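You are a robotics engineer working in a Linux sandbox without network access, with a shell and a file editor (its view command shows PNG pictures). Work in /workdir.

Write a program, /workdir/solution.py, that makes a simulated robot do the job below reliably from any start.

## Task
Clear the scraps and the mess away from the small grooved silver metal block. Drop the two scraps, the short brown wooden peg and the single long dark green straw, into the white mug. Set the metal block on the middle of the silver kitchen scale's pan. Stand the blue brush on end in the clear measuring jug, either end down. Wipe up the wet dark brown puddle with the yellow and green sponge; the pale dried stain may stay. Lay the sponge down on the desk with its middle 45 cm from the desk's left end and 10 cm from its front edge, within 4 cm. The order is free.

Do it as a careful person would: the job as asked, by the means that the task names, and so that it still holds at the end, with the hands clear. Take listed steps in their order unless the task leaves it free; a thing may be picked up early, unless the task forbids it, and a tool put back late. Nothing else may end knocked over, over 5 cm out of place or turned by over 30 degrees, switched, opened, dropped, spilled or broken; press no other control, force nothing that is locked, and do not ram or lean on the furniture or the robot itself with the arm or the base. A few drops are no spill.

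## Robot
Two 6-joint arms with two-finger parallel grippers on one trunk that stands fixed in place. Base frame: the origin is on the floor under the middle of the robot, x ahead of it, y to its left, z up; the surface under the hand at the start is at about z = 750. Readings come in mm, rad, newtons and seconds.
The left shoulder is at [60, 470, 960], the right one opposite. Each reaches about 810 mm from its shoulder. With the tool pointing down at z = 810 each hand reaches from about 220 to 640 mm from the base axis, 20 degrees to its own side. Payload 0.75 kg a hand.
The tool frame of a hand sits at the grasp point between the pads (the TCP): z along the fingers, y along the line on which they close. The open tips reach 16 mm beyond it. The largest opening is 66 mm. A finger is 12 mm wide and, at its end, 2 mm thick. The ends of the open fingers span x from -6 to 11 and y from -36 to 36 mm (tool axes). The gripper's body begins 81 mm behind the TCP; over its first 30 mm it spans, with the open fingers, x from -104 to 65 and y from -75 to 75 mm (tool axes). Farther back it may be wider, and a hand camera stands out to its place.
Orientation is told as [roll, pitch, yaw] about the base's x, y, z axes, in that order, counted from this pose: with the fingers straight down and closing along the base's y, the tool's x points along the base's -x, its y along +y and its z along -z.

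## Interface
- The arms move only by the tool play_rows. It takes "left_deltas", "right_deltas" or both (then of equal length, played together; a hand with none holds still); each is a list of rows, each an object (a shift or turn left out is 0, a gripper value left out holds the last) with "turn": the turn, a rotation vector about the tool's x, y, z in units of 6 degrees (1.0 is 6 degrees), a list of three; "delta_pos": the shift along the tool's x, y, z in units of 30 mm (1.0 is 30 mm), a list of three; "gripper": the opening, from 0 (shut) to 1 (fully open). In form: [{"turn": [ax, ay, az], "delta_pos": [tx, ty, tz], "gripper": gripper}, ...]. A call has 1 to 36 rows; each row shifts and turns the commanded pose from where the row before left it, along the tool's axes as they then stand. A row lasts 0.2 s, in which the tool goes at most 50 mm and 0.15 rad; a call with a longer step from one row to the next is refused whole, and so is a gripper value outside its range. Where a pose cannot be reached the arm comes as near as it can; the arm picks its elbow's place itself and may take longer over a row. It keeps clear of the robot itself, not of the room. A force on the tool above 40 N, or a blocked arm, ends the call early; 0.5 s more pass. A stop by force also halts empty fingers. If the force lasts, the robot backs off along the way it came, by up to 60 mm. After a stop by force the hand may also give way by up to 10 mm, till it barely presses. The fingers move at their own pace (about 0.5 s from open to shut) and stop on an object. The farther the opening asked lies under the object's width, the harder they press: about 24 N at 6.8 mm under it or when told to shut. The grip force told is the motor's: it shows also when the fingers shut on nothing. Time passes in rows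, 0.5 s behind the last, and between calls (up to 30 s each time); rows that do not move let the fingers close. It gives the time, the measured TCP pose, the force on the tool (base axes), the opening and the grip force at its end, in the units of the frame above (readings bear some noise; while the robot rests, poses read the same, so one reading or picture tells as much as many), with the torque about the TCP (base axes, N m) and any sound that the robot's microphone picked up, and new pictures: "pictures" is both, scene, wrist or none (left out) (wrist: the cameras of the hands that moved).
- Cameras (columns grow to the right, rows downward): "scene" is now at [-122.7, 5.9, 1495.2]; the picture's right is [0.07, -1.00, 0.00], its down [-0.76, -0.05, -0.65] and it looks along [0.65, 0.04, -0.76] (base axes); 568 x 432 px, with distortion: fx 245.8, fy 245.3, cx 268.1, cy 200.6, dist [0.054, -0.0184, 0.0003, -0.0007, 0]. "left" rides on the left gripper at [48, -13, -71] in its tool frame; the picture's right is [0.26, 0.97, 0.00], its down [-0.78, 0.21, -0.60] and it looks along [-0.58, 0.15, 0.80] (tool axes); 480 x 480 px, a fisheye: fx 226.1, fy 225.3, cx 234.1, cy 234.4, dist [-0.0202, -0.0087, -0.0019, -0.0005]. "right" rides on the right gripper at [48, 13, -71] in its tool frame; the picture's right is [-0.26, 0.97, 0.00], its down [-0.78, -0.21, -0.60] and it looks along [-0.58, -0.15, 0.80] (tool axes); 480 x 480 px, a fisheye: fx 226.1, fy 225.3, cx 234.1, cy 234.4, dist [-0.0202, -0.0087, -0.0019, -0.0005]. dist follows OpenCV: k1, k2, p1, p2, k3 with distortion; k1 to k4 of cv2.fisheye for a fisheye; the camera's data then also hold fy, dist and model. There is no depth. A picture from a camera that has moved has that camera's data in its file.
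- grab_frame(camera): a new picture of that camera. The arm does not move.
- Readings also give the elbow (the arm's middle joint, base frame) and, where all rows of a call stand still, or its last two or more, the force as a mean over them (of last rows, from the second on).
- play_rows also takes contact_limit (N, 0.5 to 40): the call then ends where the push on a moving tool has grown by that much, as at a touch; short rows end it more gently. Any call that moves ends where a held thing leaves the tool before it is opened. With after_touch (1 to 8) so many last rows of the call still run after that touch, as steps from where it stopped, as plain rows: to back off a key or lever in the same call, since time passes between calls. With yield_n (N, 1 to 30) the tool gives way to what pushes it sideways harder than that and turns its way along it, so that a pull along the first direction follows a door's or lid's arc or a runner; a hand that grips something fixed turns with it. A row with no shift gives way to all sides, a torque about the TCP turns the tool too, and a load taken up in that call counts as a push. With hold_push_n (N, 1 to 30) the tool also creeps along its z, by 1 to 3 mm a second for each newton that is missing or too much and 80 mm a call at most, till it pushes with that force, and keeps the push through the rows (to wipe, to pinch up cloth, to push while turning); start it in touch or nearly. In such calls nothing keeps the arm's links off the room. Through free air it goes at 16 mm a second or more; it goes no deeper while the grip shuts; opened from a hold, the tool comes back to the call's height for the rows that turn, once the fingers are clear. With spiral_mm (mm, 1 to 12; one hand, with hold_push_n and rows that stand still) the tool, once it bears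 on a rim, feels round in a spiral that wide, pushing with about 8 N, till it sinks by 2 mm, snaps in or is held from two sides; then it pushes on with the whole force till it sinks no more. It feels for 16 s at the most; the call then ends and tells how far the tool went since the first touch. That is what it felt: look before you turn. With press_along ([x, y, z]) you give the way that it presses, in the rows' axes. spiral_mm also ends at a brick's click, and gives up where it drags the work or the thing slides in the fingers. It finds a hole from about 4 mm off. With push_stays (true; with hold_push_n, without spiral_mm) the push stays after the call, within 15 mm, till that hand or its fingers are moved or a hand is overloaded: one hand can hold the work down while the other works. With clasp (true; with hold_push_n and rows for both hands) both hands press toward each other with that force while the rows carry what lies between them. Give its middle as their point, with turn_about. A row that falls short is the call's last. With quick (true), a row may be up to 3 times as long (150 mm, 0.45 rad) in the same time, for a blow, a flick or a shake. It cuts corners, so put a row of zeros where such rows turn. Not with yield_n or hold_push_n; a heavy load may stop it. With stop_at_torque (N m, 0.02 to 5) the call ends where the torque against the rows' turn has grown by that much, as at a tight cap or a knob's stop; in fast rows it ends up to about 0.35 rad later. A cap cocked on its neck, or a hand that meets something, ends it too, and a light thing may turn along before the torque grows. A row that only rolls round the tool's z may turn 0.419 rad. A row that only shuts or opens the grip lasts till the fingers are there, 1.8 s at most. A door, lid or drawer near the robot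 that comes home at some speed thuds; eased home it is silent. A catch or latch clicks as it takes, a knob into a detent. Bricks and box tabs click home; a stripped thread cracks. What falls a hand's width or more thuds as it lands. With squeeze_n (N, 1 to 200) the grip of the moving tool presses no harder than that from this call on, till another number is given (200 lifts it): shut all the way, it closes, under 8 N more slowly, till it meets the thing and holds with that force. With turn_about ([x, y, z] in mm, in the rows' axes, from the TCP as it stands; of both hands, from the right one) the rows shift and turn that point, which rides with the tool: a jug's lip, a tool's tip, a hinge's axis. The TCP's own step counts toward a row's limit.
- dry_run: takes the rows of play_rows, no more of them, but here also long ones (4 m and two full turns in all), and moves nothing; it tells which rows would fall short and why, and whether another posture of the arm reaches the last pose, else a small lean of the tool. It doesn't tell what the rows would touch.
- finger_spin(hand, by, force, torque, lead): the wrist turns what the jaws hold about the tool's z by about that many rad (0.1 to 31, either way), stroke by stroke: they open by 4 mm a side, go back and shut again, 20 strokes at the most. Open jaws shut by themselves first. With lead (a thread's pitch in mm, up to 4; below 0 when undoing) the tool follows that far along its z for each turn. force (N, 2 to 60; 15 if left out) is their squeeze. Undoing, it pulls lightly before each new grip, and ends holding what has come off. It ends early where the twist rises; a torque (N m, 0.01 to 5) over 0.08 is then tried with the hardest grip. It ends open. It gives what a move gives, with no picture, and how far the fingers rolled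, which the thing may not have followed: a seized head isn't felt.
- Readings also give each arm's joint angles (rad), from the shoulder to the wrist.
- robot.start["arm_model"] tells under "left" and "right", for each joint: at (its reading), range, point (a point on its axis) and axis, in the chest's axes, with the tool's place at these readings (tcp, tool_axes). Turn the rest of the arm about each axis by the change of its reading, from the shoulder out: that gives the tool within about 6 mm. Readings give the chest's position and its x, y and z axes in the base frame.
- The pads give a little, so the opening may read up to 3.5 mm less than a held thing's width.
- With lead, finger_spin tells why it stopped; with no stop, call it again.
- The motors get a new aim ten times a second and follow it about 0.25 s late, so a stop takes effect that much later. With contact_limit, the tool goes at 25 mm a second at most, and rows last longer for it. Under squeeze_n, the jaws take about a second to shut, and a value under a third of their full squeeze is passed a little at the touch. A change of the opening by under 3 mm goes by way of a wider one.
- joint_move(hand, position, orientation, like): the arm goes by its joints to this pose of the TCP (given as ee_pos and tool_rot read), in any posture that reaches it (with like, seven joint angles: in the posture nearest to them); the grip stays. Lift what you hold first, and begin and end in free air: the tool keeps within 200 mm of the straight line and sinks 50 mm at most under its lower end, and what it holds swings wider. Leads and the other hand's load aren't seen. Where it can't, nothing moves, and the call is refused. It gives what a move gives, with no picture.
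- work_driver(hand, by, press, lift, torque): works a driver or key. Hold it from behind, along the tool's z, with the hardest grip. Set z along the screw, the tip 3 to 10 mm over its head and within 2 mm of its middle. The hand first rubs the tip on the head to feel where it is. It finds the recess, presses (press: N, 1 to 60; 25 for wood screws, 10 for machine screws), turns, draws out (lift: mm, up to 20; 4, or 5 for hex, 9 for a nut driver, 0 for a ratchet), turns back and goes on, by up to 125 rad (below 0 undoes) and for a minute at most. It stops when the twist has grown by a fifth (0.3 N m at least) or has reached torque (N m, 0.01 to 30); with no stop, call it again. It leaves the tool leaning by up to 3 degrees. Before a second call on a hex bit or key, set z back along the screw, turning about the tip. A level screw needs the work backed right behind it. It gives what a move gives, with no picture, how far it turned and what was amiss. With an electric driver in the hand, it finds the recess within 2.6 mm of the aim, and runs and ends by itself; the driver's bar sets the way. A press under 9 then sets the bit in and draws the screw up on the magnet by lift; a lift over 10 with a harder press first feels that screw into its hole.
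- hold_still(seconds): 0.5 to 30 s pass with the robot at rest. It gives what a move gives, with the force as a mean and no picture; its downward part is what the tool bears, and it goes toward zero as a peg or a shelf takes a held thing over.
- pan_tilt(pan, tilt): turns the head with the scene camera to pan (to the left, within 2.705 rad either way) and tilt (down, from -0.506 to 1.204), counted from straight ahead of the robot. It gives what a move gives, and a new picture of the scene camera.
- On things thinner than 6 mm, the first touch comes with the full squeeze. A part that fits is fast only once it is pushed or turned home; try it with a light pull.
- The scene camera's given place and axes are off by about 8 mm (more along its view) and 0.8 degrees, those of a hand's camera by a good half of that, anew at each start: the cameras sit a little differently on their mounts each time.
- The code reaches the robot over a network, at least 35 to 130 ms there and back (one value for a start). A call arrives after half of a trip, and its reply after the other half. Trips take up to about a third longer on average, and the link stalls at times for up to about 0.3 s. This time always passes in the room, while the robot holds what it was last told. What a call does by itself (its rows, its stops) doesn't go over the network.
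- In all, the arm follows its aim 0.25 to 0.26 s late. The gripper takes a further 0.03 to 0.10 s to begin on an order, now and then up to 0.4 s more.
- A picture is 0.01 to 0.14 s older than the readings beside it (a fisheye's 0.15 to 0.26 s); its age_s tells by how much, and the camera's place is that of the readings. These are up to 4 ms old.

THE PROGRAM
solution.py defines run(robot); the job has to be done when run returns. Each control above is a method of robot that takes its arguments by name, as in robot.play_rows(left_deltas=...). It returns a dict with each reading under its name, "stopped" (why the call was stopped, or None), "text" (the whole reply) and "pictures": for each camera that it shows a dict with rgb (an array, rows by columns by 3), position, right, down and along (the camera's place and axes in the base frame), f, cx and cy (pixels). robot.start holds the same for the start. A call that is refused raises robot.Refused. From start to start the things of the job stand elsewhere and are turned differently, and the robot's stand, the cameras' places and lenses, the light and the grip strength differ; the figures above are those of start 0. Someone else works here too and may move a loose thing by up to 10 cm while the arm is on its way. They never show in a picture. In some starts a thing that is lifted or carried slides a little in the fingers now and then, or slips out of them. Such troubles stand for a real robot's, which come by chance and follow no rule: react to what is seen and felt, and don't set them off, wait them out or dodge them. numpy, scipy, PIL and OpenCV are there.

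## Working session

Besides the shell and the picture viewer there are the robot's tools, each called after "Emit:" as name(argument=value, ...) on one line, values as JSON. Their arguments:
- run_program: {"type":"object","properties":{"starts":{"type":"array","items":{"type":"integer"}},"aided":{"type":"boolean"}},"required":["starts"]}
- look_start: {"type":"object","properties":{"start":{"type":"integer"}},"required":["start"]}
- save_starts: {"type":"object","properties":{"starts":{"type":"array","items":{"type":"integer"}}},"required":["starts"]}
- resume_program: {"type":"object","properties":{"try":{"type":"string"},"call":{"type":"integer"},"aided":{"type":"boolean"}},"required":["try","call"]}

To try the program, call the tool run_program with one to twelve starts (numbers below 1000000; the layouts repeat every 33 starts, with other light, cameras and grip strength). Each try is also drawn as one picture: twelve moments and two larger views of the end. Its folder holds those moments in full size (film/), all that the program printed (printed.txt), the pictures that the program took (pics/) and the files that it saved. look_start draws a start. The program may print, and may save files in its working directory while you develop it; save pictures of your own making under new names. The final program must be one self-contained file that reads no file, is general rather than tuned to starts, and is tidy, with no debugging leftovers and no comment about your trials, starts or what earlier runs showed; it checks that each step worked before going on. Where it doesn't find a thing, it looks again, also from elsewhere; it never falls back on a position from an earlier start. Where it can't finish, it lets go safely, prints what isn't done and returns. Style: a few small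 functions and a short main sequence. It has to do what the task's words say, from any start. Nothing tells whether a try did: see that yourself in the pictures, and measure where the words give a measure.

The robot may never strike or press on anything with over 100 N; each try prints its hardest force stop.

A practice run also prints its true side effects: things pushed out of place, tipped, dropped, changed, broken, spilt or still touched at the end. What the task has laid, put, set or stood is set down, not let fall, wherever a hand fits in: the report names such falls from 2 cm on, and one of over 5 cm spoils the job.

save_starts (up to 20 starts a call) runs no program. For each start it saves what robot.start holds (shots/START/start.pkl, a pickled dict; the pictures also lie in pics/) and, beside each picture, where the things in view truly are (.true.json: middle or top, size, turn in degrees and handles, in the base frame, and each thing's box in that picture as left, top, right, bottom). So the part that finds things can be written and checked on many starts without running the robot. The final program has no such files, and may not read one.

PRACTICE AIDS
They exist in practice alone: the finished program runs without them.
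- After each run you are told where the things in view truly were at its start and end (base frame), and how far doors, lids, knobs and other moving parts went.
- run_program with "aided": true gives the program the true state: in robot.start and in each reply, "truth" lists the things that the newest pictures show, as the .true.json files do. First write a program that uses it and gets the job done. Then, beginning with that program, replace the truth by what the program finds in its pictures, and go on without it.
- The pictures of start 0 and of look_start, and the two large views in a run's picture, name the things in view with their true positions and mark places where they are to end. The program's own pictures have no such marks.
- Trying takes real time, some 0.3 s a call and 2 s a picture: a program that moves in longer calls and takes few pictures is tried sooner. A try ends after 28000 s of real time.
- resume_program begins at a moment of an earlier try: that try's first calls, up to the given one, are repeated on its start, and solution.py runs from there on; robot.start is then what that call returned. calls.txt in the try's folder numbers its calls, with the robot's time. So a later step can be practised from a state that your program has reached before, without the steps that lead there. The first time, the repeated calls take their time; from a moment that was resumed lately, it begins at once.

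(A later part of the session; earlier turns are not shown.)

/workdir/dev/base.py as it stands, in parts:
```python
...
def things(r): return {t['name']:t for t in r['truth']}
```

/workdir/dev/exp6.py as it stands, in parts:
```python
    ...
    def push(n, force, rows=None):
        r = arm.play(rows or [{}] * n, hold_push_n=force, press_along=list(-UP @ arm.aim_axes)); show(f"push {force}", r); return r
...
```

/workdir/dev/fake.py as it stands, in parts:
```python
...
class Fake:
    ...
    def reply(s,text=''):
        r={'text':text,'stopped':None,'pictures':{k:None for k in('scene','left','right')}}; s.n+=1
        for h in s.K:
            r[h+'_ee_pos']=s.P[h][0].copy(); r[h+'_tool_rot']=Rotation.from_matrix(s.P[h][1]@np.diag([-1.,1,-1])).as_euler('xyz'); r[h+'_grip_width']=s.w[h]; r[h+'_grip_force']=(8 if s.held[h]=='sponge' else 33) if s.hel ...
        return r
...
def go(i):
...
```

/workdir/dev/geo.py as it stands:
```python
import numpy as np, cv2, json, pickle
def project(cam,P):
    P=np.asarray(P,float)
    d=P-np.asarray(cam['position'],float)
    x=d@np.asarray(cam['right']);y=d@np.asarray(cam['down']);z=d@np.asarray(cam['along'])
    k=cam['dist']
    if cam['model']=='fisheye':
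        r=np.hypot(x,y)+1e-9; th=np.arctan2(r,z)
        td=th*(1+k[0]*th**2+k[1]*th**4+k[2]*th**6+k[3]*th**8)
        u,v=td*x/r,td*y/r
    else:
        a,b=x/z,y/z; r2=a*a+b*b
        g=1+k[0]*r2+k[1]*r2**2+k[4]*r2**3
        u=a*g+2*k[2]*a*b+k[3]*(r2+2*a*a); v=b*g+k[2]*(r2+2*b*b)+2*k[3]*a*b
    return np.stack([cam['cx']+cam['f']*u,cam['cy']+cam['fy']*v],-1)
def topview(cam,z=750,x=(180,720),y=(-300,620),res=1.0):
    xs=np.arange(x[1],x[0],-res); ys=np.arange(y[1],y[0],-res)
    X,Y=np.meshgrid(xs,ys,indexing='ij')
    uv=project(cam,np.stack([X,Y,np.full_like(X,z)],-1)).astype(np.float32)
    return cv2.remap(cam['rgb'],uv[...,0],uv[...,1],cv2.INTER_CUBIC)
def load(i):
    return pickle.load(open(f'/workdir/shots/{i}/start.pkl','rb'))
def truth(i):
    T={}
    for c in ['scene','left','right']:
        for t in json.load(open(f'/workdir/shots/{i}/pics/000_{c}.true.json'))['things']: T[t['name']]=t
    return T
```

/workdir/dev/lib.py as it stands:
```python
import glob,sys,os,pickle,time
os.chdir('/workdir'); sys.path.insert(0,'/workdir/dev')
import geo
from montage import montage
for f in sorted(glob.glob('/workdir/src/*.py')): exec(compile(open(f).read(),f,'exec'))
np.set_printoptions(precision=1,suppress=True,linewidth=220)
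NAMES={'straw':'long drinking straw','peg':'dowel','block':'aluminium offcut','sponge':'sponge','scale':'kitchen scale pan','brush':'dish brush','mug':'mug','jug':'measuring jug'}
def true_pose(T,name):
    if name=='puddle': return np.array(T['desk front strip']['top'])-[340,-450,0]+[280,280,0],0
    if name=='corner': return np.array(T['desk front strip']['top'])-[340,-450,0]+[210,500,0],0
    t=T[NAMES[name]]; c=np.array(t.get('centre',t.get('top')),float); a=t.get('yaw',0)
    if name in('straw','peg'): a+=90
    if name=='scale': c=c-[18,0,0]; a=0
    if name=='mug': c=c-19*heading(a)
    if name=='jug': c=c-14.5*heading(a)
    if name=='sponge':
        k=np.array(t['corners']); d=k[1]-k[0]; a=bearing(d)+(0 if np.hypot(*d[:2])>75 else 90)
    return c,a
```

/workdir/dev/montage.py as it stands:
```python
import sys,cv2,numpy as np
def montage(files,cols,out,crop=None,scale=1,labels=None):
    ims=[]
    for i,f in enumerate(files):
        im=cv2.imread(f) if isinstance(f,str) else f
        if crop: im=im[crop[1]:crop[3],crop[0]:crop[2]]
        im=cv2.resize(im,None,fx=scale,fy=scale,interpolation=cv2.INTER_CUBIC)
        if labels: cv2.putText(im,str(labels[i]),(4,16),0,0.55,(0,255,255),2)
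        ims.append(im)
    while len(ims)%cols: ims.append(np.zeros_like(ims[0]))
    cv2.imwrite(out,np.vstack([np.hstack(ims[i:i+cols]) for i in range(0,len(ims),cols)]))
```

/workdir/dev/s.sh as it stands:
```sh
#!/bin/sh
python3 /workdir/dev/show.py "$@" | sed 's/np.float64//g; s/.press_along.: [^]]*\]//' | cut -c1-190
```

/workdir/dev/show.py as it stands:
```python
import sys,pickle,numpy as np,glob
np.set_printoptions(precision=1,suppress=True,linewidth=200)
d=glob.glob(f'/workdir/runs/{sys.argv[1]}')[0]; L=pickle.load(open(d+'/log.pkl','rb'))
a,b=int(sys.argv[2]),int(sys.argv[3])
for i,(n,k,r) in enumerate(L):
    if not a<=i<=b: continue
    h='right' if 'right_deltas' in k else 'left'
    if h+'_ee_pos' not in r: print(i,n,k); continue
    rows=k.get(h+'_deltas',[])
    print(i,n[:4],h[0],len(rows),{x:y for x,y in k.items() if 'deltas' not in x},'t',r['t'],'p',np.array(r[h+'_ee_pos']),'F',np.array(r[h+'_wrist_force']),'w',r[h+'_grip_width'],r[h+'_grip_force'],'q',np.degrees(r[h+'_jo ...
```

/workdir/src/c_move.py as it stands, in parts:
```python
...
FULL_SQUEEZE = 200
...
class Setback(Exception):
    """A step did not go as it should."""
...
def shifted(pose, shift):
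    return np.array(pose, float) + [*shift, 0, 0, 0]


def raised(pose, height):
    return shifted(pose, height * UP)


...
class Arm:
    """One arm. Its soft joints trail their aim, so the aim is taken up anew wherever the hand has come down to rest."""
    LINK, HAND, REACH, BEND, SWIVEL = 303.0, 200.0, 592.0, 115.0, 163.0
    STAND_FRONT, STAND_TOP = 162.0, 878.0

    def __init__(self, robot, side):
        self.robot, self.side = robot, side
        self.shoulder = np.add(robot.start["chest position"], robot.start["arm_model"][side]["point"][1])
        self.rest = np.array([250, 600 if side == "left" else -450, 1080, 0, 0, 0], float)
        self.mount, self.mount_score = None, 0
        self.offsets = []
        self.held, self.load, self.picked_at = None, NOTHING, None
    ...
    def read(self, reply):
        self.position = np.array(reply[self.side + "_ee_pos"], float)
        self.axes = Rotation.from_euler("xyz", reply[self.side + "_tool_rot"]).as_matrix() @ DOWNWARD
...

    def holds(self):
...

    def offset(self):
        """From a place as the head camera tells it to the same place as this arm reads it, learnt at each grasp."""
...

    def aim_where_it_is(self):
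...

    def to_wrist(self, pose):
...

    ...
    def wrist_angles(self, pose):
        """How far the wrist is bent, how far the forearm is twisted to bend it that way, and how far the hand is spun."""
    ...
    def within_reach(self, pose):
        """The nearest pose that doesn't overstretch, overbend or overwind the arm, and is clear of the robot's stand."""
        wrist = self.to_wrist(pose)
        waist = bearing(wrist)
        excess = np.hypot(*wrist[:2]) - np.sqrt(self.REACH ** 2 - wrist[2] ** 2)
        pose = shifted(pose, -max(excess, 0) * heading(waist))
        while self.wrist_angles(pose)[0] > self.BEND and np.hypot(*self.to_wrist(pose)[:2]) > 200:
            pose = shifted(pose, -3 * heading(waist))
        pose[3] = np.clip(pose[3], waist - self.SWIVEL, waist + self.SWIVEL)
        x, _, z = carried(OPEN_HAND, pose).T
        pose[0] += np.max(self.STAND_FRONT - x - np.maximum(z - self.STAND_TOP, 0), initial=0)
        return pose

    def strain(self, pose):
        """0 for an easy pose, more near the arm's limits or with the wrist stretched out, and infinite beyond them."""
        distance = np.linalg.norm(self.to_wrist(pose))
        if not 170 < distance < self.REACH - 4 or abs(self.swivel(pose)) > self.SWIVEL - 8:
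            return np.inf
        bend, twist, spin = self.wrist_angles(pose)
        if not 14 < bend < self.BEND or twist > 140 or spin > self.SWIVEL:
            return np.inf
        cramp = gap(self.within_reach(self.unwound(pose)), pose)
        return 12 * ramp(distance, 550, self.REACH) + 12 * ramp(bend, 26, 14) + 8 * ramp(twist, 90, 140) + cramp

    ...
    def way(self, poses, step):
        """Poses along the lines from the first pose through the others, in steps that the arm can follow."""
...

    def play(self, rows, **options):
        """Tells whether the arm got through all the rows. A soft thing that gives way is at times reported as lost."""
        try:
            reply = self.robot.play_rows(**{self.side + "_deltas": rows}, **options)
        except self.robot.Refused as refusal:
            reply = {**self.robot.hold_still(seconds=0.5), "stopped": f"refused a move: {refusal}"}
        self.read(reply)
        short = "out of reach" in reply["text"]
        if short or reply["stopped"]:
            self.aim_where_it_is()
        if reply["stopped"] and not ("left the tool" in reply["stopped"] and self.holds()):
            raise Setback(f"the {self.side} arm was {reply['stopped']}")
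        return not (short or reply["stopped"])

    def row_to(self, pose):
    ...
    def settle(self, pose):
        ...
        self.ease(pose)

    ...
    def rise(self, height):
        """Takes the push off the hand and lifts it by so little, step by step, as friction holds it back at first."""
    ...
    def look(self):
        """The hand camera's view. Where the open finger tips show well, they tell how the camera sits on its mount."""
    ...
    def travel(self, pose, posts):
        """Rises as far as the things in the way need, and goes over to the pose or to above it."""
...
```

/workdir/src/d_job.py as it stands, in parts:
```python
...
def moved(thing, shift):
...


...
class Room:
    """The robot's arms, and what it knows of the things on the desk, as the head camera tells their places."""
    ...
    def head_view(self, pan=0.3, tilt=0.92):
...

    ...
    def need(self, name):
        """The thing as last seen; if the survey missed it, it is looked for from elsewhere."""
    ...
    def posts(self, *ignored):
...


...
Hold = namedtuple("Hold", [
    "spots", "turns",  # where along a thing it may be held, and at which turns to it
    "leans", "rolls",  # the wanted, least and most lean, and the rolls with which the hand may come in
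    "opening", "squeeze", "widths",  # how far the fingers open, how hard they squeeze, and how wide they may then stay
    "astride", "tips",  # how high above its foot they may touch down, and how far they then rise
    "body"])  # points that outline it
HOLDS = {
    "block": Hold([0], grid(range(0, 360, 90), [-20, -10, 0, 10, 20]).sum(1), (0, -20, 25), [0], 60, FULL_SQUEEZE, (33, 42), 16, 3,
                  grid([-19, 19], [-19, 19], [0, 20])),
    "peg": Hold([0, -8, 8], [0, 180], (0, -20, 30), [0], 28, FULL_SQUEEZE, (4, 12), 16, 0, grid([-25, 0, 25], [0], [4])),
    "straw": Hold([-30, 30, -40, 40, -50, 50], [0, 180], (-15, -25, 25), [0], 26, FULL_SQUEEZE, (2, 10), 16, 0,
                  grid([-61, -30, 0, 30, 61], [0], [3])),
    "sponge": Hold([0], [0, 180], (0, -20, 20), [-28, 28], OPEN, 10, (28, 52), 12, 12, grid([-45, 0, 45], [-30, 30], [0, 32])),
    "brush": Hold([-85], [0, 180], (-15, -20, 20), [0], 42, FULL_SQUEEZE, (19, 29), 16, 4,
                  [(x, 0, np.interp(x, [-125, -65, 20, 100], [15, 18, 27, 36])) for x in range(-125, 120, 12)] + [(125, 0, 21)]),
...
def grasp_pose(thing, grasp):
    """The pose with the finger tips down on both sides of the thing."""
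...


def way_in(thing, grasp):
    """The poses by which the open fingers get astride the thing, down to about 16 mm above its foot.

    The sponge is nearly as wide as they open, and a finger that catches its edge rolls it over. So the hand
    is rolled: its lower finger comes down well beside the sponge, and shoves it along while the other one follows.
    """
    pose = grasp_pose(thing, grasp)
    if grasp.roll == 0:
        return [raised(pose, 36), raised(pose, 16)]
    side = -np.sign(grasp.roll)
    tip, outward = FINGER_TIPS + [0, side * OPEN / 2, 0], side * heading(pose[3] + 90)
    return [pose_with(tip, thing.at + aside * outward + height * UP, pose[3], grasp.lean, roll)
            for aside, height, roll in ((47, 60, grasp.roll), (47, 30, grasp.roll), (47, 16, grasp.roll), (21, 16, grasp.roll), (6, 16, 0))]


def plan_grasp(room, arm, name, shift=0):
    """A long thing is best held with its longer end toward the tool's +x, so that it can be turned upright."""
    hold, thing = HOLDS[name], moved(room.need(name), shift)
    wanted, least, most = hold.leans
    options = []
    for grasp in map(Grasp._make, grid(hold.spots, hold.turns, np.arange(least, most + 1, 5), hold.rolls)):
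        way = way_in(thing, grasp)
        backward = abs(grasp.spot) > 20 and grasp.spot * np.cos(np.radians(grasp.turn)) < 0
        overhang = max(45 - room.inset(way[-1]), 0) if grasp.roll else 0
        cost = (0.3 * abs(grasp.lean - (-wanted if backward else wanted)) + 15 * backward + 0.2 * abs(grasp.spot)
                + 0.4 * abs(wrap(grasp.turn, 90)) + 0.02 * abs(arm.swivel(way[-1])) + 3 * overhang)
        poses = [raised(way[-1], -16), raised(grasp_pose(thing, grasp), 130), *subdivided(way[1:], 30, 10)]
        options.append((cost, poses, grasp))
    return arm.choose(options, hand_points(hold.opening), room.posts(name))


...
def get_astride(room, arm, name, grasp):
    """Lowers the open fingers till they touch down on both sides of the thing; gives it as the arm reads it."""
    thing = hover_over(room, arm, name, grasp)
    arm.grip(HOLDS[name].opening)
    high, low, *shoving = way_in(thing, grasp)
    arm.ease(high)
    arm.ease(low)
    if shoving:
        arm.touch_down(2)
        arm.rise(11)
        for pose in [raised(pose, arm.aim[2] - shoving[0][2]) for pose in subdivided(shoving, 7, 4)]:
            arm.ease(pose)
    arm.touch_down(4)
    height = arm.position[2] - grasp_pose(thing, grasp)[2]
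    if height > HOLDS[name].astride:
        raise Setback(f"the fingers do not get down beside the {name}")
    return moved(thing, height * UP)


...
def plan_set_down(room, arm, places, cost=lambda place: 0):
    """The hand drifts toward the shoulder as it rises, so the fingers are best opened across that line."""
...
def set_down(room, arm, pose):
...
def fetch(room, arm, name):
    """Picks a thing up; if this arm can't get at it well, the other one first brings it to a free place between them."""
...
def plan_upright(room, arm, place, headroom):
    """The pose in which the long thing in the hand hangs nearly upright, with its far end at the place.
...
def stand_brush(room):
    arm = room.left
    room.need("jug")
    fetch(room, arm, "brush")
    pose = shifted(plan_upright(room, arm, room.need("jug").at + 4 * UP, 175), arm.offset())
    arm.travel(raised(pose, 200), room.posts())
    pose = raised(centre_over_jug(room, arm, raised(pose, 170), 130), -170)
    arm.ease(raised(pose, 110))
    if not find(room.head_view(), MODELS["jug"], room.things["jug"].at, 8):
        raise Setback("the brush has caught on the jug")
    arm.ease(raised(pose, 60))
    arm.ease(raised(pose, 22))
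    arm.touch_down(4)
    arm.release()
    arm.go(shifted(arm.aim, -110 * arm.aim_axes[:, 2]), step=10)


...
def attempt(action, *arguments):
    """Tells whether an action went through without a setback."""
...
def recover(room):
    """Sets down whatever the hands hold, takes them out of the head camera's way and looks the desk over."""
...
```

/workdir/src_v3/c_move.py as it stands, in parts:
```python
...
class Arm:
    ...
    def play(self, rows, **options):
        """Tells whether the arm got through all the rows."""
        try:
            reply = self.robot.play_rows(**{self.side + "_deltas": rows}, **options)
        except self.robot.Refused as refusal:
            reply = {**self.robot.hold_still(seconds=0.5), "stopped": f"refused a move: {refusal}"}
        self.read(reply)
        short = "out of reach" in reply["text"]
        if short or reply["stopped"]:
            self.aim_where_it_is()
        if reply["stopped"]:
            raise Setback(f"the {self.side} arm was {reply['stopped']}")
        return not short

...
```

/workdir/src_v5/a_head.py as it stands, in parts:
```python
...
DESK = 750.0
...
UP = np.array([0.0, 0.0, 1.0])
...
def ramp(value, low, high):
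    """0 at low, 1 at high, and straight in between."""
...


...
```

View /workdir/view/m.png

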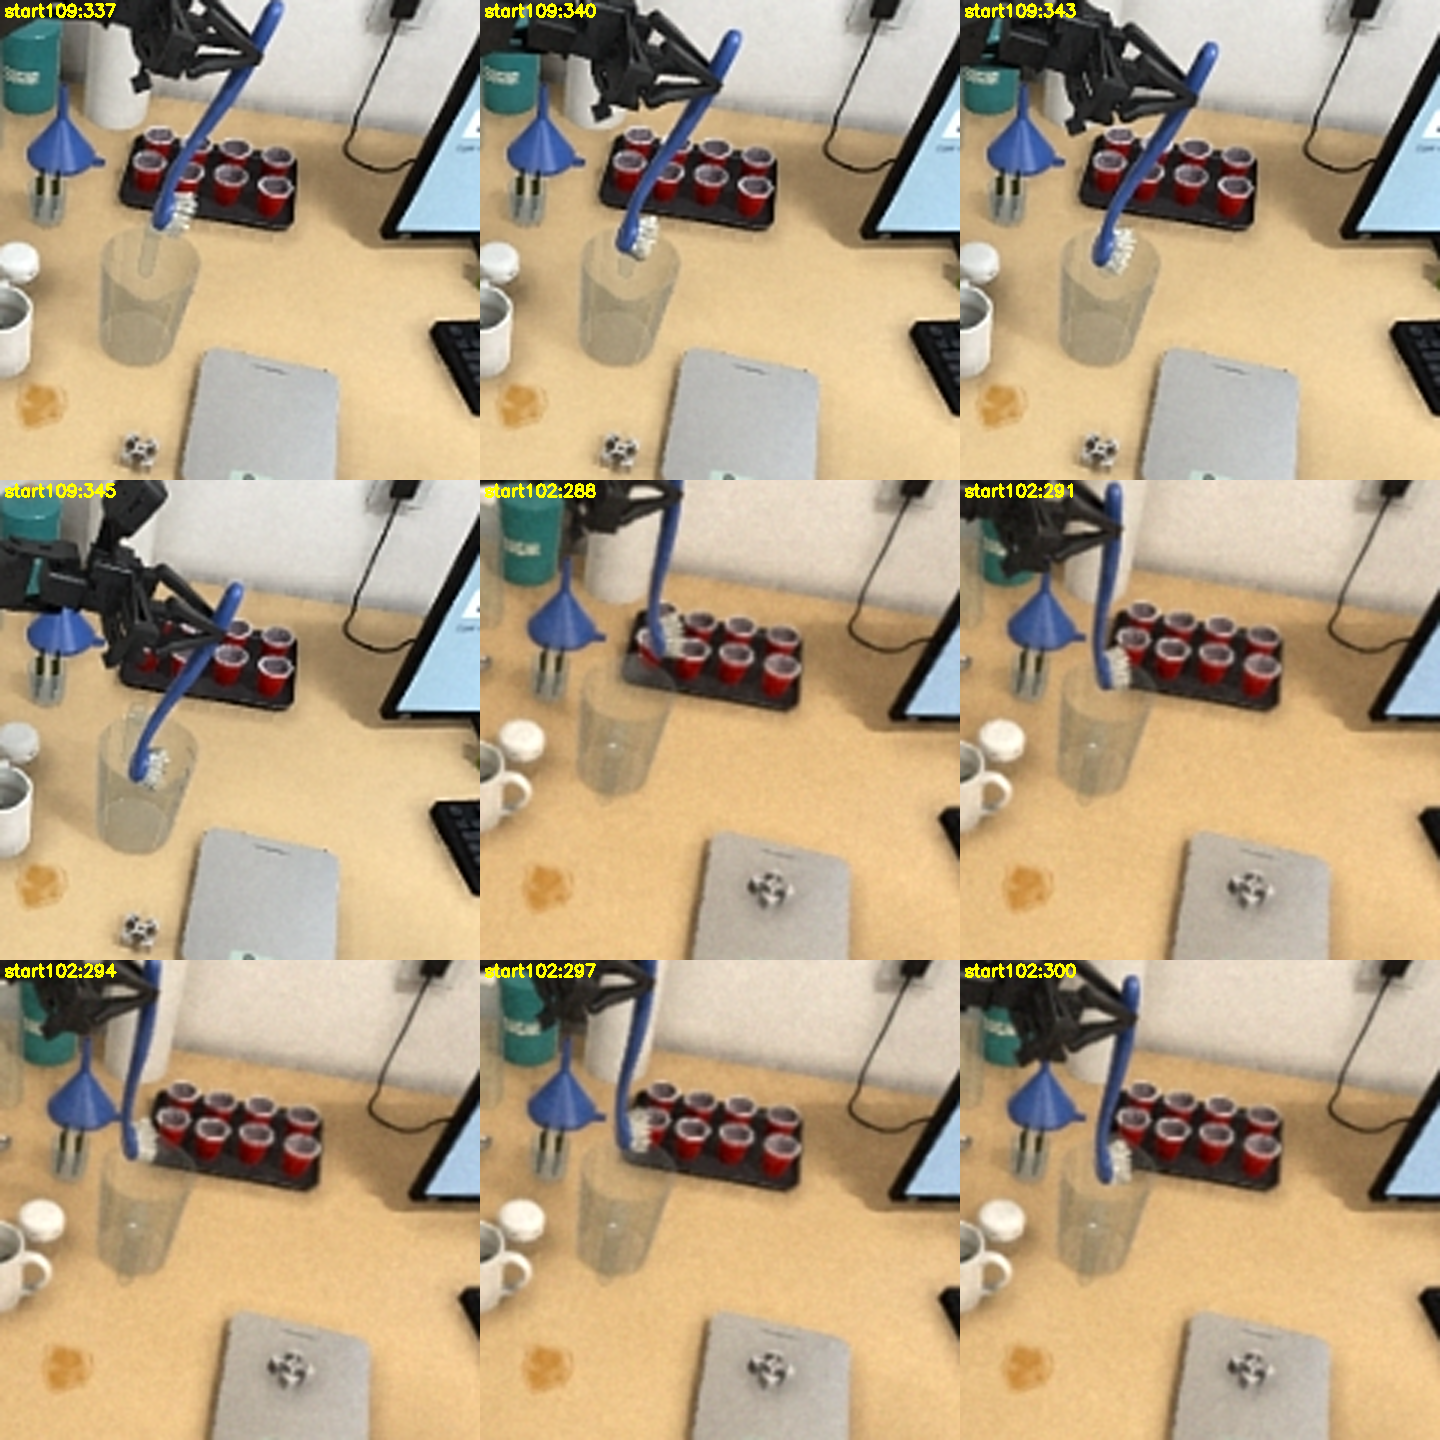

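```bash
cd /workdir; dev/s.sh 028_start102 56 61; dev/s.sh 028_start102 258 262;  dev/s.sh 028_start102 328 331; dev/s.sh 028_start102 352 378; cat > dev/t_reach.py <<'E'
from lib import *
class F:
    def __init__(s,st): s.start=st
rows=[]
for d in sorted(glob.glob('runs/02[1-9]_start*')):
    try: L=pickle.load(open(d+'/log.pkl','rb'))
    except Exception: continue
    if 'arm_model' not in L[0][2]: continue
    A={h:Arm(F(L[0][2]),h) for h in('left','right')}
    for i,(n,k,r) in enumerate(L):
        if n!='play_rows' or 'hold_push_n' in k: continue
        h=[a for a in k if 'deltas' in a][0].split('_')[0]; a=A[h]; a.read(r); a.aim_where_it_is()
        q=np.degrees(r[h+'_joint angles']); w=a.to_wrist(a.aim)
        rows.append((np.linalg.norm(w),q[2],np.linalg.norm(r[h+'_wrist_force']),bool(r['stopped'] and 'force' in r['stopped']),w[2],q[4],a.wrist_angles(a.aim)[0]))
R=np.array(rows,float)
for lo in range(500,615,10):
    m=R[(R[:,0]>=lo)&(R[:,0]<lo+10)]
    if len(m): print(lo,len(m),'q3',m[:,1].mean().round(),'F p50,p90,max',np.percentile(m[:,2],[50,90,100]).round(),'stops',m[:,3].sum(),'bend err',(m[:,5]-m[:,6]).mean().round(1))
print(R[R[:,3]>0])
E
python dev/t_reach.py
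```

```text
56 play l 1 {} t 98.7 p [410.  -21.  767.7] F [-15.8  24.9   7.9] w 28.6 1.3 q [ 58.  65.  39. -10.  73.  69.] 
57 play l 3 {'squeeze_n': 200} t 100.0 p [410.5 -21.1 767.6] F [-0.7  0.7  6.8] w 7.8 21.6 q [ 58.  65.  39. -10.  72.  69.] 
58 play l 10 {} t 102.7 p [397.8   0.4 924.5] F [ 20.1 -31.6   2.4] w 7.8 21.9 q [57. 51. 36. -9. 91. 66.] 
59 play l 9 {} t 103.7 p [399.    8.9 931.6] F [-16.6  26.5  -5.7] w 7.8 22.3 q [57. 48. 39. -8. 90. 63.] stopped in row 2 (left hand): the force on the tool passed its limit at 40 
60 play l 3 {} t 104.9 p [408.9 -17.5 850.1] F [-17.8  28.7  -1.4] w 7.8 21.8 q [57. 59. 34. -9. 84. 67.] 
61 play l 1 {} t 105.7 p [409.2 -18.  850.1] F [-17.9  27.5  -0.7] w 7.8 21.9 q [57. 59. 34. -9. 84. 67.] 
258 play l 1 {} t 584.0 p [284.4 105.  769.8] F [  2.   -2.2 -11. ] w 41.5 0.1 q [ 55.  29. 111.  16.  30. 136.] 
259 play l 3 {'squeeze_n': 200} t 585.6 p [284.2 104.3 770.7] F [ 5.  -7.8 -3.6] w 24.1 21.9 q [ 55.  29. 111.  16.  30. 135.] 
260 play l 18 {} t 587.9 p [287.8 102.1 874.2] F [ 3.2 -3.   6.6] w 0.0 16.7 q [ 55.  16. 107.  10.  45. 142.] stopped in row 7 (left hand): the held thing left the tool; the commanded p
261 play l 3 {'squeeze_n': 200} t 589.5 p [287.1 102.4 871.8] F [ 2.5 -3.4  5.2] w 65.5 0.0 q [ 55.  16. 108.  11.  45. 142.] 
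262 play l 19 {} t 593.9 p [ 249.3  600.3 1069.6] F [-8.3 -6.5 -9.6] w 65.5 0.1 q [-35. -24. 112.   0.  93. -35.] 
328 play l 1 {} t 719.3 p [280.1  98.9 769. ] F [  2.4  -4.4 -10.5] w 41.8 0.0 q [ 56.  29. 111.  16.  29. 136.] 
329 play l 3 {'squeeze_n': 200} t 720.7 p [279.4  99.2 769.6] F [ 1.7 -2.8 -2.2] w 24.0 22.2 q [ 56.  29. 111.  16.  30. 136.] 
330 play l 18 {} t 723.0 p [281.8  96.  880.8] F [ 2.6 -3.2  7.1] w 0.0 15.8 q [ 56.  16. 106.  10.  47. 144.] stopped in row 8 (left hand): the held thing left the tool; the commanded p
331 play l 3 {'squeeze_n': 200} t 724.6 p [281.   96.4 878. ] F [ 2.1 -3.1  5.1] w 65.6 0.1 q [ 56.  16. 107.  10.  46. 144.] 
352 play l 3 {'squeeze_n': 200} t 760.7 p [271.1 103.8 769.1] F [ 1.2 -2.8 -4.6] w 24.1 21.8 q [ 57.  28. 113.  15.  29. 138.] 
353 play l 18 {} t 765.1 p [ 276.8   98.9 1116.8] F [ -5.7  10.3 -12.2] w 23.9 21.9 q [ 56.   7.  72.   8.  89. 151.] 
354 play l 30 {} t 770.6 p [ 550.3   64.2 1162.7] F [ 15.6 -15.   15.3] w 23.9 21.9 q [ 45.  49.   3. -18.  84.  17.] stopped in row 25 (left hand): the force on the tool passed its limit at
355 play l 22 {} t 771.5 p [ 547.6   65.7 1160. ] F [ 22.7 -22.9  23.3] w 23.9 22.0 q [ 45.  49.   3. -19.  85.  18.] 
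356 play l 22 {} t 772.3 p [ 546.4   66.1 1159.9] F [10.7 -9.9  9.8] w 23.9 21.8 q [ 46.  49.   3. -20.  86.  19.] 
357 play l 22 {} t 773.1 p [ 545.8   64.8 1152.5] F [-3.4  4.6 -9. ] w 23.9 21.7 q [ 46.  49.   4. -20.  86.  20.] 
358 play l 22 {} t 774.0 p [ 542.    66.1 1154.2] F [ 2.7 -1.9 -1. ] w 23.9 22.4 q [ 46.  49.   4. -21.  87.  21.] 
359 play l 22 {} t 774.8 p [ 540.5   67.7 1151.9] F [ -8.    8.9 -10.8] w 23.9 21.5 q [ 47.  49.   4. -21.  88.  22.] 
360 play l 22 {} t 775.6 p [ 537.8   68.3 1151.6] F [ 9.7 -9.4  7.9] w 23.9 21.9 q [ 47.  49.   3. -21.  89.  22.] 
361 play l 21 {} t 776.5 p [ 536.6   68.4 1151.2] F [-2.8  3.2 -7.3] w 23.9 21.6 q [ 47.  49.   4. -22.  89.  23.] 
362 play l 21 {} t 777.3 p [ 533.3   71.  1152.5] F [ 6.  -5.6  3. ] w 23.9 22.2 q [ 47.  49.   3. -22.  90.  23.] 
363 play l 21 {} t 778.1 p [ 530.3   71.2 1151.1] F [ 12.6 -12.5  12. ] w 23.9 22.2 q [ 47.  49.   3. -23.  91.  24.] 
364 play l 3 {'squeeze_n': 200} t 779.6 p [ 530.6   71.4 1150.7] F [ 11.5 -11.3  10. ] w 66.0 0.1 q [ 47.  49.   3. -23.  91.  24.] 
365 play l 21 {} t 780.4 p [ 529.5   71.4 1150.3] F [ 3.3 -3.7 -0.5] w 66.0 0.0 q [ 47.  49.   3. -23.  92.  24.] 
366 play l 21 {} t 781.2 p [ 528.2   72.9 1149. ] F [ 19.2 -21.   19.4] w 66.0 0.2 q [ 47.  49.   3. -23.  92.  24.] 
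367 play l 20 {} t 782.2 p [ 527.9   75.  1148.3] F [ 11.  -12.3   9.1] w 66.0 0.0 q [ 47.  49.   3. -23.  93.  24.] 
368 play l 20 {} t 783.0 p [ 527.8   76.2 1147.6] F [ 17.  -19.5  16.4] w 66.0 0.1 q [ 47.  49.   3. -22.  93.  24.] 
369 play l 20 {} t 783.9 p [ 528.    76.3 1147.3] F [ -6.    5.6 -11.5] w 66.0 0.0 q [ 47.  49.   3. -22.  93.  24.] 
370 play l 20 {} t 784.7 p [ 526.3   78.6 1145.8] F [ 17.3 -19.   14.8] w 66.0 0.1 q [ 47.  49.   3. -22.  94.  24.] 
371 play l 20 {} t 785.5 p [ 526.6   79.5 1145.2] F [ 18.2 -19.5  15.7] w 66.0 0.1 q [ 47.  49.   3. -22.  94.  24.] 
372 play l 20 {} t 786.3 p [ 526.3   80.2 1145. ] F [ 5.  -4.8  0.4] w 66.0 0.1 q [ 47.  49.   3. -22.  94.  24.] 
373 play l 20 {} t 787.1 p [ 526.6   82.  1143.6] F [ 7.1 -8.4  2.8] w 66.0 0.1 q [ 47.  49.   3. -22.  95.  24.] 
374 join l 0 {'hand': 'left', 'position': [(250.0), (600.0), (1080.0)], 'orientation': [0, 0, 0], 'like': [0.859, 0.003, 0.0, 1.401, 0.0, 1.745, 0.859]} t 790.1 p [ 253.5  601.9 1075.6] F [1
375 pan_ l 0 {'pan': 0.3, 'tilt': 0.92} t 791.2 p [ 253.1  601.6 1075.3] F [11.5  6.4  4.8] w 66.0 0.1 q [-34. -23. 110.  -0.  94. -34.] 
376 play l 3 {'squeeze_n': 200} t 800.2 p [ 251.8  601.2 1074.6] F [7.3 4.5 2.2] w 66.0 0.0 q [-34. -23. 110.  -0.  94. -34.] 
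377 play l 12 {} t 803.2 p [493.7 437.9 908.2] F [-20.9   1.   -2.4] w 66.0 0.0 q [ 3. 29. 78.  3. 87. 11.] 
378 play l 1 {} t 804.0 p [494.9 437.5 909.1] F [-20.4   2.6  -3.2] w 66.0 0.1 q [ 3. 30. 78.  3. 87. 11.] 
500 125 q3 0.0 F p50,p90,max [10. 22. 24.] stops 0.0 bend err -54.9
510 144 q3 0.0 F p50,p90,max [10. 22. 26.] stops 0.0 bend err -60.4
520 133 q3 0.0 F p50,p90,max [ 9. 23. 26.] stops 0.0 bend err -67.1
530 107 q3 0.0 F p50,p90,max [12. 25. 27.] stops 0.0 bend err -58.1
540 147 q3 0.0 F p50,p90,max [ 9. 24. 32.] stops 0.0 bend err -59.1
550 87 q3 0.0 F p50,p90,max [11. 28. 31.] stops 0.0 bend err -70.8
560 119 q3 0.0 F p50,p90,max [10. 28. 34.] stops 0.0 bend err -59.9
570 73 q3 0.0 F p50,p90,max [11. 29. 36.] stops 0.0 bend err -61.2
580 72 q3 0.0 F p50,p90,max [28. 33. 37.] stops 1.0 bend err -83.1
590 20 q3 0.0 F p50,p90,max [33. 38. 41.] stops 2.0 bend err -98.8
600 30 q3 0.0 F p50,p90,max [18. 33. 40.] stops 2.0 bend err -107.1
[[604.4   0.   21.4   1.  221.2   7.6 121.8]
 [588.    0.   31.8   1.  169.2  -8.4  90.3]
 [604.1   0.   26.5   1.  338.3 -18.3  76. ]
 [592.7   0.    8.3   1.  185.9  -0.8 118.7]
 [595.5   0.   35.8   1.  238.   -3.7 110. ]]
```

```bash
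cd /workdir; python - <<'E'
def rep(a,b):
    global s
    assert s.count(a)==1,(s.count(a),a)
    s=s.replace(a,b)
p='src/c_move.py'; s=open(p).read()
rep("    LINK, HAND, REACH, BEND, SWIVEL = 303.0, 200.0, 592.0, 115.0, 163.0\n","    LINK, HAND, BEND, SWIVEL = 303.0, 200.0, 115.0, 163.0\n    EASY_REACH, FULL_REACH = 560.0, 588.0  # of the wrist; near the full reach, friction reads as a great force\n")
rep("""        excess = np.hypot(*wrist[:2]) - np.sqrt(self.REACH ** 2 - wrist[2] ** 2)
""","""        reach = np.interp(pose[2], [DESK + 110, DESK + 210], [self.FULL_REACH, self.EASY_REACH])
        excess = np.hypot(*wrist[:2]) - np.sqrt(reach ** 2 - wrist[2] ** 2)
""")
rep("if not 170 < distance < self.REACH - 4 or","if not 170 < distance < self.FULL_REACH or")
rep("12 * ramp(distance, 550, self.REACH)","12 * ramp(distance, 550, self.FULL_REACH)")
rep("""        if reply["stopped"] and not ("left the tool" in reply["stopped"] and self.holds()):
            raise Setback(f"the {self.side} arm was {reply['stopped']}")
        return not (short or reply["stopped"])
""","""        if reply["stopped"] and not self.false_alarm(reply["stopped"]):
            raise Setback(f"the {self.side} arm was {reply['stopped']}")
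        return not (short or reply["stopped"])

    def false_alarm(self, stop):
        \"\"\"A soft thing that gives way may be told as lost, and the friction of an outstretched arm as a push.\"\"\"
        stretched = np.linalg.norm(self.to_wrist(self.aim)) > self.EASY_REACH and self.position[2] > DESK + 50
        return self.holds() if "left the tool" in stop else stretched and "force on the tool" in stop
""")
rep('''"""Tells whether the arm got through all the rows. A soft thing that gives way is at times reported as lost."""''','''"""Tells whether the arm got through all the rows."""''')
open(p,'w').write(s)
p='src/d_job.py'; s=open(p).read()
rep("""((47, 60, grasp.roll), (47, 30, grasp.roll), (47, 16, grasp.roll), (21, 16, grasp.roll), (6, 16, 0))""","""((47, 60, grasp.roll), (47, 26, grasp.roll), (47, 20, grasp.roll), (21, 20, grasp.roll), (6, 20, 0))""")
rep("        arm.rise(11)\n","        arm.rise(20)\n")
rep("[raised(way[-1], -16), raised","[raised(way[-1], -16), raised")
rep("""    height = arm.position[2] - grasp_pose(thing, grasp)[2]
    if height > HOLDS[name].astride:
        raise Setback(f"the fingers do not get down beside the {name}")
    return moved(thing, height * UP)
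""","""    return moved(thing, (arm.position - grasp_pose(thing, grasp)[:3]) * UP)
""")
rep("""    "astride", "tips",  # how high above its foot they may touch down, and how far they then rise
""","""    "tips",  # how far they rise from the desk before they shut
""")
rep("(33, 42), 16, 3,","(33, 42), 3,"); rep("(4, 12), 16, 0,","(4, 12), 0,"); rep("(2, 10), 16, 0,","(2, 10), 0,"); rep("(28, 52), 12, 12,","(28, 52), 12,")
rep("""Hold([-85], [0, 180], (-15, -20, 20), [0], 42, FULL_SQUEEZE, (19, 29), 16, 4,""","""Hold([-70], [0], (15, -20, 25), [0], 42, FULL_SQUEEZE, (19, 29), 4,""")
rep("""        backward = abs(grasp.spot) > 20 and""","""        backward = name == "straw" and""")
open(p,'w').write(s)
E
cat > dev/x7.py <<'E'
import builtins
def _run(robot):
    room = Room(robot); recover(room); arm = room.left
    home = room.things["sponge"].at
    def sponge():
        fetch(room, arm, "sponge")
        print("held", arm.opening)
        set_down(room, arm, plan_set_down(room, arm, [home]))
    def brush():
        fetch(room, arm, "brush"); arm.look()
        pose = shifted(plan_upright(room, arm, room.need("jug").at + 4 * UP, 175), arm.offset())
        arm.travel(raised(pose, 215), room.posts())
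        for d in ([0, 0, 185], [-30, 25, 185], [20, -30, 175]):
            arm.settle(shifted(pose, d)); arm.look(); print("look", arm.aim)
        room.head_view()
    attempt(sponge); recover(room)
    attempt(brush); pickle.dump(arm.load, open("load.pkl", "wb"))
E
dev/build.sh dev/hook.py dev/x7.py; cd dev; timeout 500 python fake.py | cut -c1-200
```

```text
1256 solution.py
 0 calls 176 t 276 cpu 3 margin (7, 5, 159, 'brush') rate (12, 78, 'straw') ['#176 All done.']
 1 calls 177 t 285 cpu 3 margin (6, 5, 160, 'brush') rate (12, 175, '-') ['#177 All done.']
 2 calls 176 t 274 cpu 3 margin (8, 5, 159, 'brush') rate (15, 69, 'straw') ['#176 All done.']
 3 calls 186 t 294 cpu 8 margin (11, 5, 170, 'brush') rate (18, 1, '-') ['drag89 sponge', '#186 All done.']
 4 calls 176 t 275 cpu 3 margin (7, 5, 159, 'brush') rate (21, 1, '-') ['#176 All done.']
 5 calls 199 t 309 cpu 5 margin (7, 5, 183, 'brush') rate (13, 93, 'straw') ['#199 All done.']
 6 calls 201 t 318 cpu 5 margin (7, 5, 184, 'brush') rate (12, 199, '-') ['#201 All done.']
 7 calls 201 t 307 cpu 6 margin (7, 5, 184, 'brush') rate (11, 199, '-') ['#201 All done.']
 8 calls 178 t 301 cpu 4 margin (6, 5, 161, 'brush') rate (15, 71, 'straw') ['#178 All done.']
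 9 calls 177 t 274 cpu 3 margin (8, 5, 160, 'brush') rate (14, 109, '-') ['#177 All done.']
10 calls 200 t 335 cpu 6 margin (7, 5, 183, 'brush') rate (15, 1, '-') ['#200 All done.']
11 calls 203 t 326 cpu 6 margin (7, 5, 186, 'brush') rate (30, 1, '-') ['#203 All done.']
12 calls 177 t 276 cpu 3 margin (8, 5, 160, 'brush') rate (15, 107, '-') ['#177 All done.']
13 calls 175 t 276 cpu 3 margin (11, 5, 158, 'brush') rate (12, 173, '-') ['#175 All done.']
14 calls 201 t 308 cpu 7 margin (8, 5, 184, 'brush') rate (13, 94, 'straw') ['#201 All done.']
15 calls 201 t 322 cpu 6 margin (6, 5, 184, 'brush') rate (26, 136, '-') ['#201 All done.']
16 calls 203 t 336 cpu 13 margin (6, 5, 186, 'brush') rate (13, 44, 'block') ['#203 All done.']
17 calls 176 t 274 cpu 4 margin (7, 5, 159, 'brush') rate (19, 1, '-') ['#176 All done.']
18 calls 176 t 270 cpu 4 margin (9, 2, 13, '-') rate (18, 1, '-') ['#176 All done.']
19 calls 214 t 335 cpu 9 margin (6, 5, 197, 'brush') rate (13, 28, '-') ['drag115 sponge', '#214 All done.']
20 calls 175 t 279 cpu 4 margin (7, 5, 158, 'brush') rate (17, 1, '-') ['#175 All done.']
21 calls 201 t 317 cpu 8 margin (6, 5, 184, 'brush') rate (11, 199, '-') ['#201 All done.']
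22 calls 213 t 335 cpu 9 margin (6, 5, 196, 'brush') rate (11, 211, '-') ['drag114 sponge', '#213 All done.']
23 calls 201 t 306 cpu 7 margin (6, 5, 184, 'brush') rate (15, 134, '-') ['#201 All done.']
24 calls 176 t 275 cpu 4 margin (7, 5, 159, 'brush') rate (21, 1, '-') ['#176 All done.']
25 calls 174 t 279 cpu 5 margin (6, 5, 157, 'brush') rate (12, 77, 'straw') ['#174 All done.']
26 calls 202 t 319 cpu 5 margin (5, 5, 186, 'brush') rate (11, 200, '-') ['#202 All done.']
27 calls 176 t 278 cpu 4 margin (8, 5, 159, 'brush') rate (12, 174, '-') ['#176 All done.']
28 calls 174 t 281 cpu 6 margin (6, 5, 157, 'brush') rate (15, 68, 'straw') ['#174 All done.']
29 calls 177 t 276 cpu 5 margin (6, 5, 160, 'brush') rate (12, 175, '-') ['#177 All done.']
30 calls 200 t 307 cpu 5 margin (5, 5, 184, 'brush') rate (11, 198, '-') ['#200 All done.']
31 calls 201 t 313 cpu 5 margin (7, 5, 184, 'brush') rate (26, 1, '-') ['#201 All done.']
32 calls 202 t 325 cpu 5 margin (6, 5, 185, 'brush') rate (12, 200, '-') ['#202 All done.']
```

```bash
cd /workdir/dev; cat > t_f3.py <<'E'
from fake import *
old=Arm.follow
def new(s,way,**k):
    if s.held=='brush' and len(way)>8:
        print('way',len(way))
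        for p in way[::3]+way[-1:]: print('  ',p,np.linalg.norm(s.to_wrist(p)).round(),s.wrist_angles(p))
    return old(s,way,**k)
Arm.follow=new
for i in (0,3): print(go(i))
E
python t_f3.py
```

```text
way 16
   [240.  131.7 793.8 -90.   15.    0. ] 339.0 [27.  17.7 47.1]
   [240.  131.7 853.1 -90.   15.    0. ] 349.0 [37.4 13.1 41.7]
   [240.  131.7 912.3 -90.   15.    0. ] 368.0 [48.4 10.6 38.3]
   [240.  131.7 971.5 -90.   15.    0. ] 395.0 [59.5  9.2 35.9]
   [ 240.   131.7 1030.8  -90.    15.     0. ] 429.0 [70.5  8.4 34.1]
   [ 240.   131.7 1090.   -90.    15.     0. ] 468.0 [81.5  8.  32.4]
   [ 240.   131.7 1090.   -90.    15.     0. ] 468.0 [81.5  8.  32.4]
way 42
   [ 247.9  130.9 1091.7  -84.7   12.5    0. ] 478.0 [84.1  5.6 26.6]
   [ 271.7  128.5 1096.7  -68.9    5.     0. ] 511.0 [93.7  1.  11. ]
   [ 295.5  126.  1101.8  -53.1   -2.6    0. ] 546.0 [105.6   0.1   2.5]
   [ 302.3  145.2 1106.9  -37.2  -10.1    0. ] 558.0 [114.8   2.8  15.8]
   [ 256.   216.1 1111.9  -21.4  -17.6    0. ] 507.0 [115.    8.5  28.7]
   [ 177.2  296.7 1114.5  -13.5  -21.4    0. ] 433.0 [115.4  12.3  35.4]
   [ 120.8  344.7 1117.    -5.6  -25.2    0. ] 392.0 [119.4  17.1  42.9]
   [ 110.3  330.9 1122.1   10.3  -32.7    0. ] 385.0 [119.   27.2  56.8]
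   [ 180.2  271.6 1124.6   18.2  -36.5    0. ] 432.0 [114.8  31.5  61.1]
   [ 283.7  196.9 1127.1   26.1  -40.2    0. ] 514.0 [114.9  37.4  69.2]
   [ 363.6  150.9 1132.2   41.9  -47.8    0. ] 560.0 [112.   48.6  84.5]
   [ 408.   133.2 1137.2   57.8  -55.3    0. ] 560.0 [101.4  56.2  92.9]
   [ 462.6  115.7 1142.3   73.6  -62.8    0. ] 560.0 [88.1 62.3 98.6]
   [ 509.3  103.9 1147.4   89.4  -70.4    0. ] 548.0 [71.2 68.3 99.7]
   [ 525.2  102.2 1150.7  100.   -75.4    0. ] 525.0 [58.1 74.4 96.2]
way 10
   [525.2 102.2 972.7 100.  -75.4   0. ] 471.0 [55.  93.7 61.8]
   [525.2 102.2 972.7 100.  -75.4   0. ] 471.0 [55.  93.7 61.8]
   [525.2 102.2 972.7 100.  -75.4   0. ] 471.0 [55.  93.7 61.8]
   [525.2 102.2 972.7 100.  -75.4   0. ] 471.0 [55.  93.7 61.8]
   [525.2 102.2 972.7 100.  -75.4   0. ] 471.0 [55.  93.7 61.8]
way 10
   [525.2 102.2 956.7 100.  -75.4   0. ] 469.0 [55.2 95.3 59.1]
   [525.2 102.2 956.7 100.  -75.4   0. ] 469.0 [55.2 95.3 59.1]
   [525.2 102.2 956.7 100.  -75.4   0. ] 469.0 [55.2 95.3 59.1]
   [525.2 102.2 956.7 100.  -75.4   0. ] 469.0 [55.2 95.3 59.1]
   [525.2 102.2 956.7 100.  -75.4   0. ] 469.0 [55.2 95.3 59.1]
way 10
   [525.2 102.2 946.7 100.  -75.4   0. ] 468.0 [55.3 96.2 57.4]
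   [525.2 102.2 946.7 100.  -75.4   0. ] 468.0 [55.3 96.2 57.4]
   [525.2 102.2 946.7 100.  -75.4   0. ] 468.0 [55.3 96.2 57.4]
   [525.2 102.2 946.7 100.  -75.4   0. ] 468.0 [55.3 96.2 57.4]
   [525.2 102.2 946.7 100.  -75.4   0. ] 468.0 [55.3 96.2 57.4]
 0 calls 176 t 276 cpu 4 margin (7, 5, 159, 'brush') rate (12, 78, 'straw') ['#176 All done.']
way 16
   [290.   83.1 793.6 -90.   20.    0. ] 393.0 [29.3 24.1 55.5]
   [290.   83.1 852.9 -90.   20.    0. ] 401.0 [38.1 18.9 49.3]
   [290.   83.1 912.2 -90.   20.    0. ] 417.0 [47.7 15.7 44.9]
   [290.   83.1 971.5 -90.   20.    0. ] 440.0 [57.8 13.7 41.6]
   [ 290.    83.1 1030.7  -90.    20.     0. ] 470.0 [68.3 12.4 38.8]
   [ 290.    83.1 1090.   -90.    20.     0. ] 505.0 [79.3 11.8 36.4]
   [ 290.    83.1 1090.   -90.    20.     0. ] 505.0 [79.3 11.8 36.4]
way 39
   [ 298.4   82.9 1091.6  -84.6   17.7    0. ] 514.0 [81.5  8.9 30.2]
   [ 323.6   82.1 1096.4  -68.5   10.7    0. ] 546.0 [91.4  2.5 13.5]
   [ 333.   102.5 1101.2  -52.3    3.8    0. ] 560.0 [101.2   0.1   1.1]
   [ 329.6  134.9 1105.9  -36.2   -3.2    0. ] 560.0 [108.7   0.8  14.9]
   [ 325.2  159.6 1110.7  -20.   -10.1    0. ] 560.0 [114.8   5.1  29. ]
   [ 296.6  198.2 1115.5   -3.8  -17.1    0. ] 532.0 [115.   11.8  43. ]
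   [ 289.   206.3 1120.3   12.3  -24.     0. ] 523.0 [114.9  20.4  57.2]
   [ 329.8  175.9 1125.    28.5  -31.     0. ] 550.0 [115.   30.3  72.8]
   [ 365.1  155.  1129.8   44.6  -37.9    0. ] 560.0 [109.8  39.1  86.4]
   [ 403.2  137.6 1134.6   60.8  -44.9    0. ] 560.0 [100.   45.7  96.9]
   [ 452.4  120.  1139.4   76.9  -51.8    0. ] 560.0 [ 87.4  50.4 105.2]
   [ 508.3  104.1 1144.2   93.1  -58.8    0. ] 560.0 [ 72.   53.2 112.1]
   [ 564.1   90.5 1148.9  109.2  -65.7    0. ] 560.0 [ 54.1  53.7 118.6]
   [ 597.3   83.  1152.1  120.   -70.4    0. ] 560.0 [ 41.   51.9 123.7]
way 10
   [617.4  72.9 974.1 120.  -70.4   0. ] 525.0 [31.1 86.6 81.6]
   [617.4  72.9 974.1 120.  -70.4   0. ] 525.0 [31.1 86.6 81.6]
   [617.4  72.9 974.1 120.  -70.4   0. ] 525.0 [31.1 86.6 81.6]
   [617.4  72.9 974.1 120.  -70.4   0. ] 525.0 [31.1 86.6 81.6]
   [617.4  72.9 974.1 120.  -70.4   0. ] 525.0 [31.1 86.6 81.6]
way 10
   [617.4  72.9 958.1 120.  -70.4   0. ] 523.0 [31.1 90.2 77.4]
   [617.4  72.9 958.1 120.  -70.4   0. ] 523.0 [31.1 90.2 77.4]
   [617.4  72.9 958.1 120.  -70.4   0. ] 523.0 [31.1 90.2 77.4]
   [617.4  72.9 958.1 120.  -70.4   0. ] 523.0 [31.1 90.2 77.4]
   [617.4  72.9 958.1 120.  -70.4   0. ] 523.0 [31.1 90.2 77.4]
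way 10
   [617.4  72.9 948.1 120.  -70.4   0. ] 522.0 [31.1 92.3 74.9]
   [617.4  72.9 948.1 120.  -70.4   0. ] 522.0 [31.1 92.3 74.9]
   [617.4  72.9 948.1 120.  -70.4   0. ] 522.0 [31.1 92.3 74.9]
   [617.4  72.9 948.1 120.  -70.4   0. ] 522.0 [31.1 92.3 74.9]
   [617.4  72.9 948.1 120.  -70.4   0. ] 522.0 [31.1 92.3 74.9]
 3 calls 186 t 294 cpu 8 margin (11, 5, 170, 'brush') rate (18, 1, '-') ['drag89 sponge', '#186 All done.']
```

```bash
cd /workdir; python - <<'E'
def rep(a,b):
    global s
    assert s.count(a)==1,(s.count(a),a)
    s=s.replace(a,b)
p='src/d_job.py'; s=open(p).read()
rep("    arm.travel(raised(pose, 200), room.posts())\n","    arm.travel([*raised(pose, 80)[:4], 0, 0], room.posts())\n    arm.travel(raised(pose, 200), room.posts())\n")
open(p,'w').write(s)
p='dev/x7.py'; s=open(p).read()
rep("        arm.travel(raised(pose, 215)","        arm.travel([*raised(pose, 80)[:4], 0, 0], room.posts())\n        arm.travel(raised(pose, 215)")
open(p,'w').write(s)
E
cd dev; python t_f3.py | awk 'NR<36'; cd ..; dev/build.sh dev/hook.py dev/x7.py
```

```text
way 9
   [240.  131.7 793.6 -90.   15.    0. ] 339.0 [26.9 17.7 47.1]
   [240.  131.7 852.3 -90.   15.    0. ] 349.0 [37.3 13.1 41.7]
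   [240.  131.7 910.9 -90.   15.    0. ] 368.0 [48.2 10.6 38.4]
   [240.  131.7 950.  -90.   15.    0. ] 385.0 [55.5  9.6 36.7]
way 32
   [248.9 130.8 952.5 -84.1  14.5   0. ] 390.0 [55.8  7.8 30.1]
   [275.6 128.  960.1 -66.3  13.1   0. ] 409.0 [58.   2.5 10.6]
   [302.4 125.3 967.7 -48.4  11.7   0. ] 432.0 [62.   1.6  7.8]
   [329.1 122.5 975.2 -30.6  10.3   0. ] 458.0 [67.3  4.4 24.9]
   [355.9 119.8 982.8 -12.8   8.9   0. ] 487.0 [73.6  5.9 40.8]
   [382.6 117.  990.4   5.    7.5   0. ] 516.0 [80.5  6.2 56. ]
   [409.3 114.2 997.9  22.8   6.1   0. ] 545.0 [87.9  5.8 70.8]
   [ 425.9  121.8 1005.5   40.6    4.7    0. ] 560.0 [93.1  4.7 85.8]
   [ 431.   138.4 1013.1   58.4    3.3    0. ] 560.0 [ 95.    3.2 101.3]
   [ 436.4  151.9 1020.6   76.2    1.9    0. ] 560.0 [ 96.1   1.7 117. ]
   [ 442.4  162.8 1028.2   94.1    0.5    0. ] 560.0 [ 96.5   0.3 132.9]
   [ 444.6  166.  1030.7  100.     0.     0. ] 560.0 [ 96.5   0.  138.3]
way 13
   [ 412.3  191.5 1113.1  100.    -5.8    0. ] 559.0 [102.1   4.1 137.6]
   [ 440.5  169.2 1122.5  100.   -23.2    0. ] 552.0 [ 88.7  17.2 133.3]
   [ 468.8  146.9 1131.9  100.   -40.6    0. ] 540.0 [ 75.3  32.6 125.4]
   [ 497.   124.6 1141.3  100.   -58.     0. ] 530.0 [ 64.3  51.6 112.8]
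   [ 525.2  102.2 1150.7  100.   -75.4    0. ] 525.0 [58.1 74.4 96.2]
   [ 525.2  102.2 1150.7  100.   -75.4    0. ] 525.0 [58.1 74.4 96.2]
way 10
   [525.2 102.2 972.7 100.  -75.4   0. ] 471.0 [55.  93.7 61.8]
   [525.2 102.2 972.7 100.  -75.4   0. ] 471.0 [55.  93.7 61.8]
   [525.2 102.2 972.7 100.  -75.4   0. ] 471.0 [55.  93.7 61.8]
   [525.2 102.2 972.7 100.  -75.4   0. ] 471.0 [55.  93.7 61.8]
   [525.2 102.2 972.7 100.  -75.4   0. ] 471.0 [55.  93.7 61.8]
way 10
   [525.2 102.2 956.7 100.  -75.4   0. ] 469.0 [55.2 95.3 59.1]
   [525.2 102.2 956.7 100.  -75.4   0. ] 469.0 [55.2 95.3 59.1]
   [525.2 102.2 956.7 100.  -75.4   0. ] 469.0 [55.2 95.3 59.1]
1258 solution.py
```

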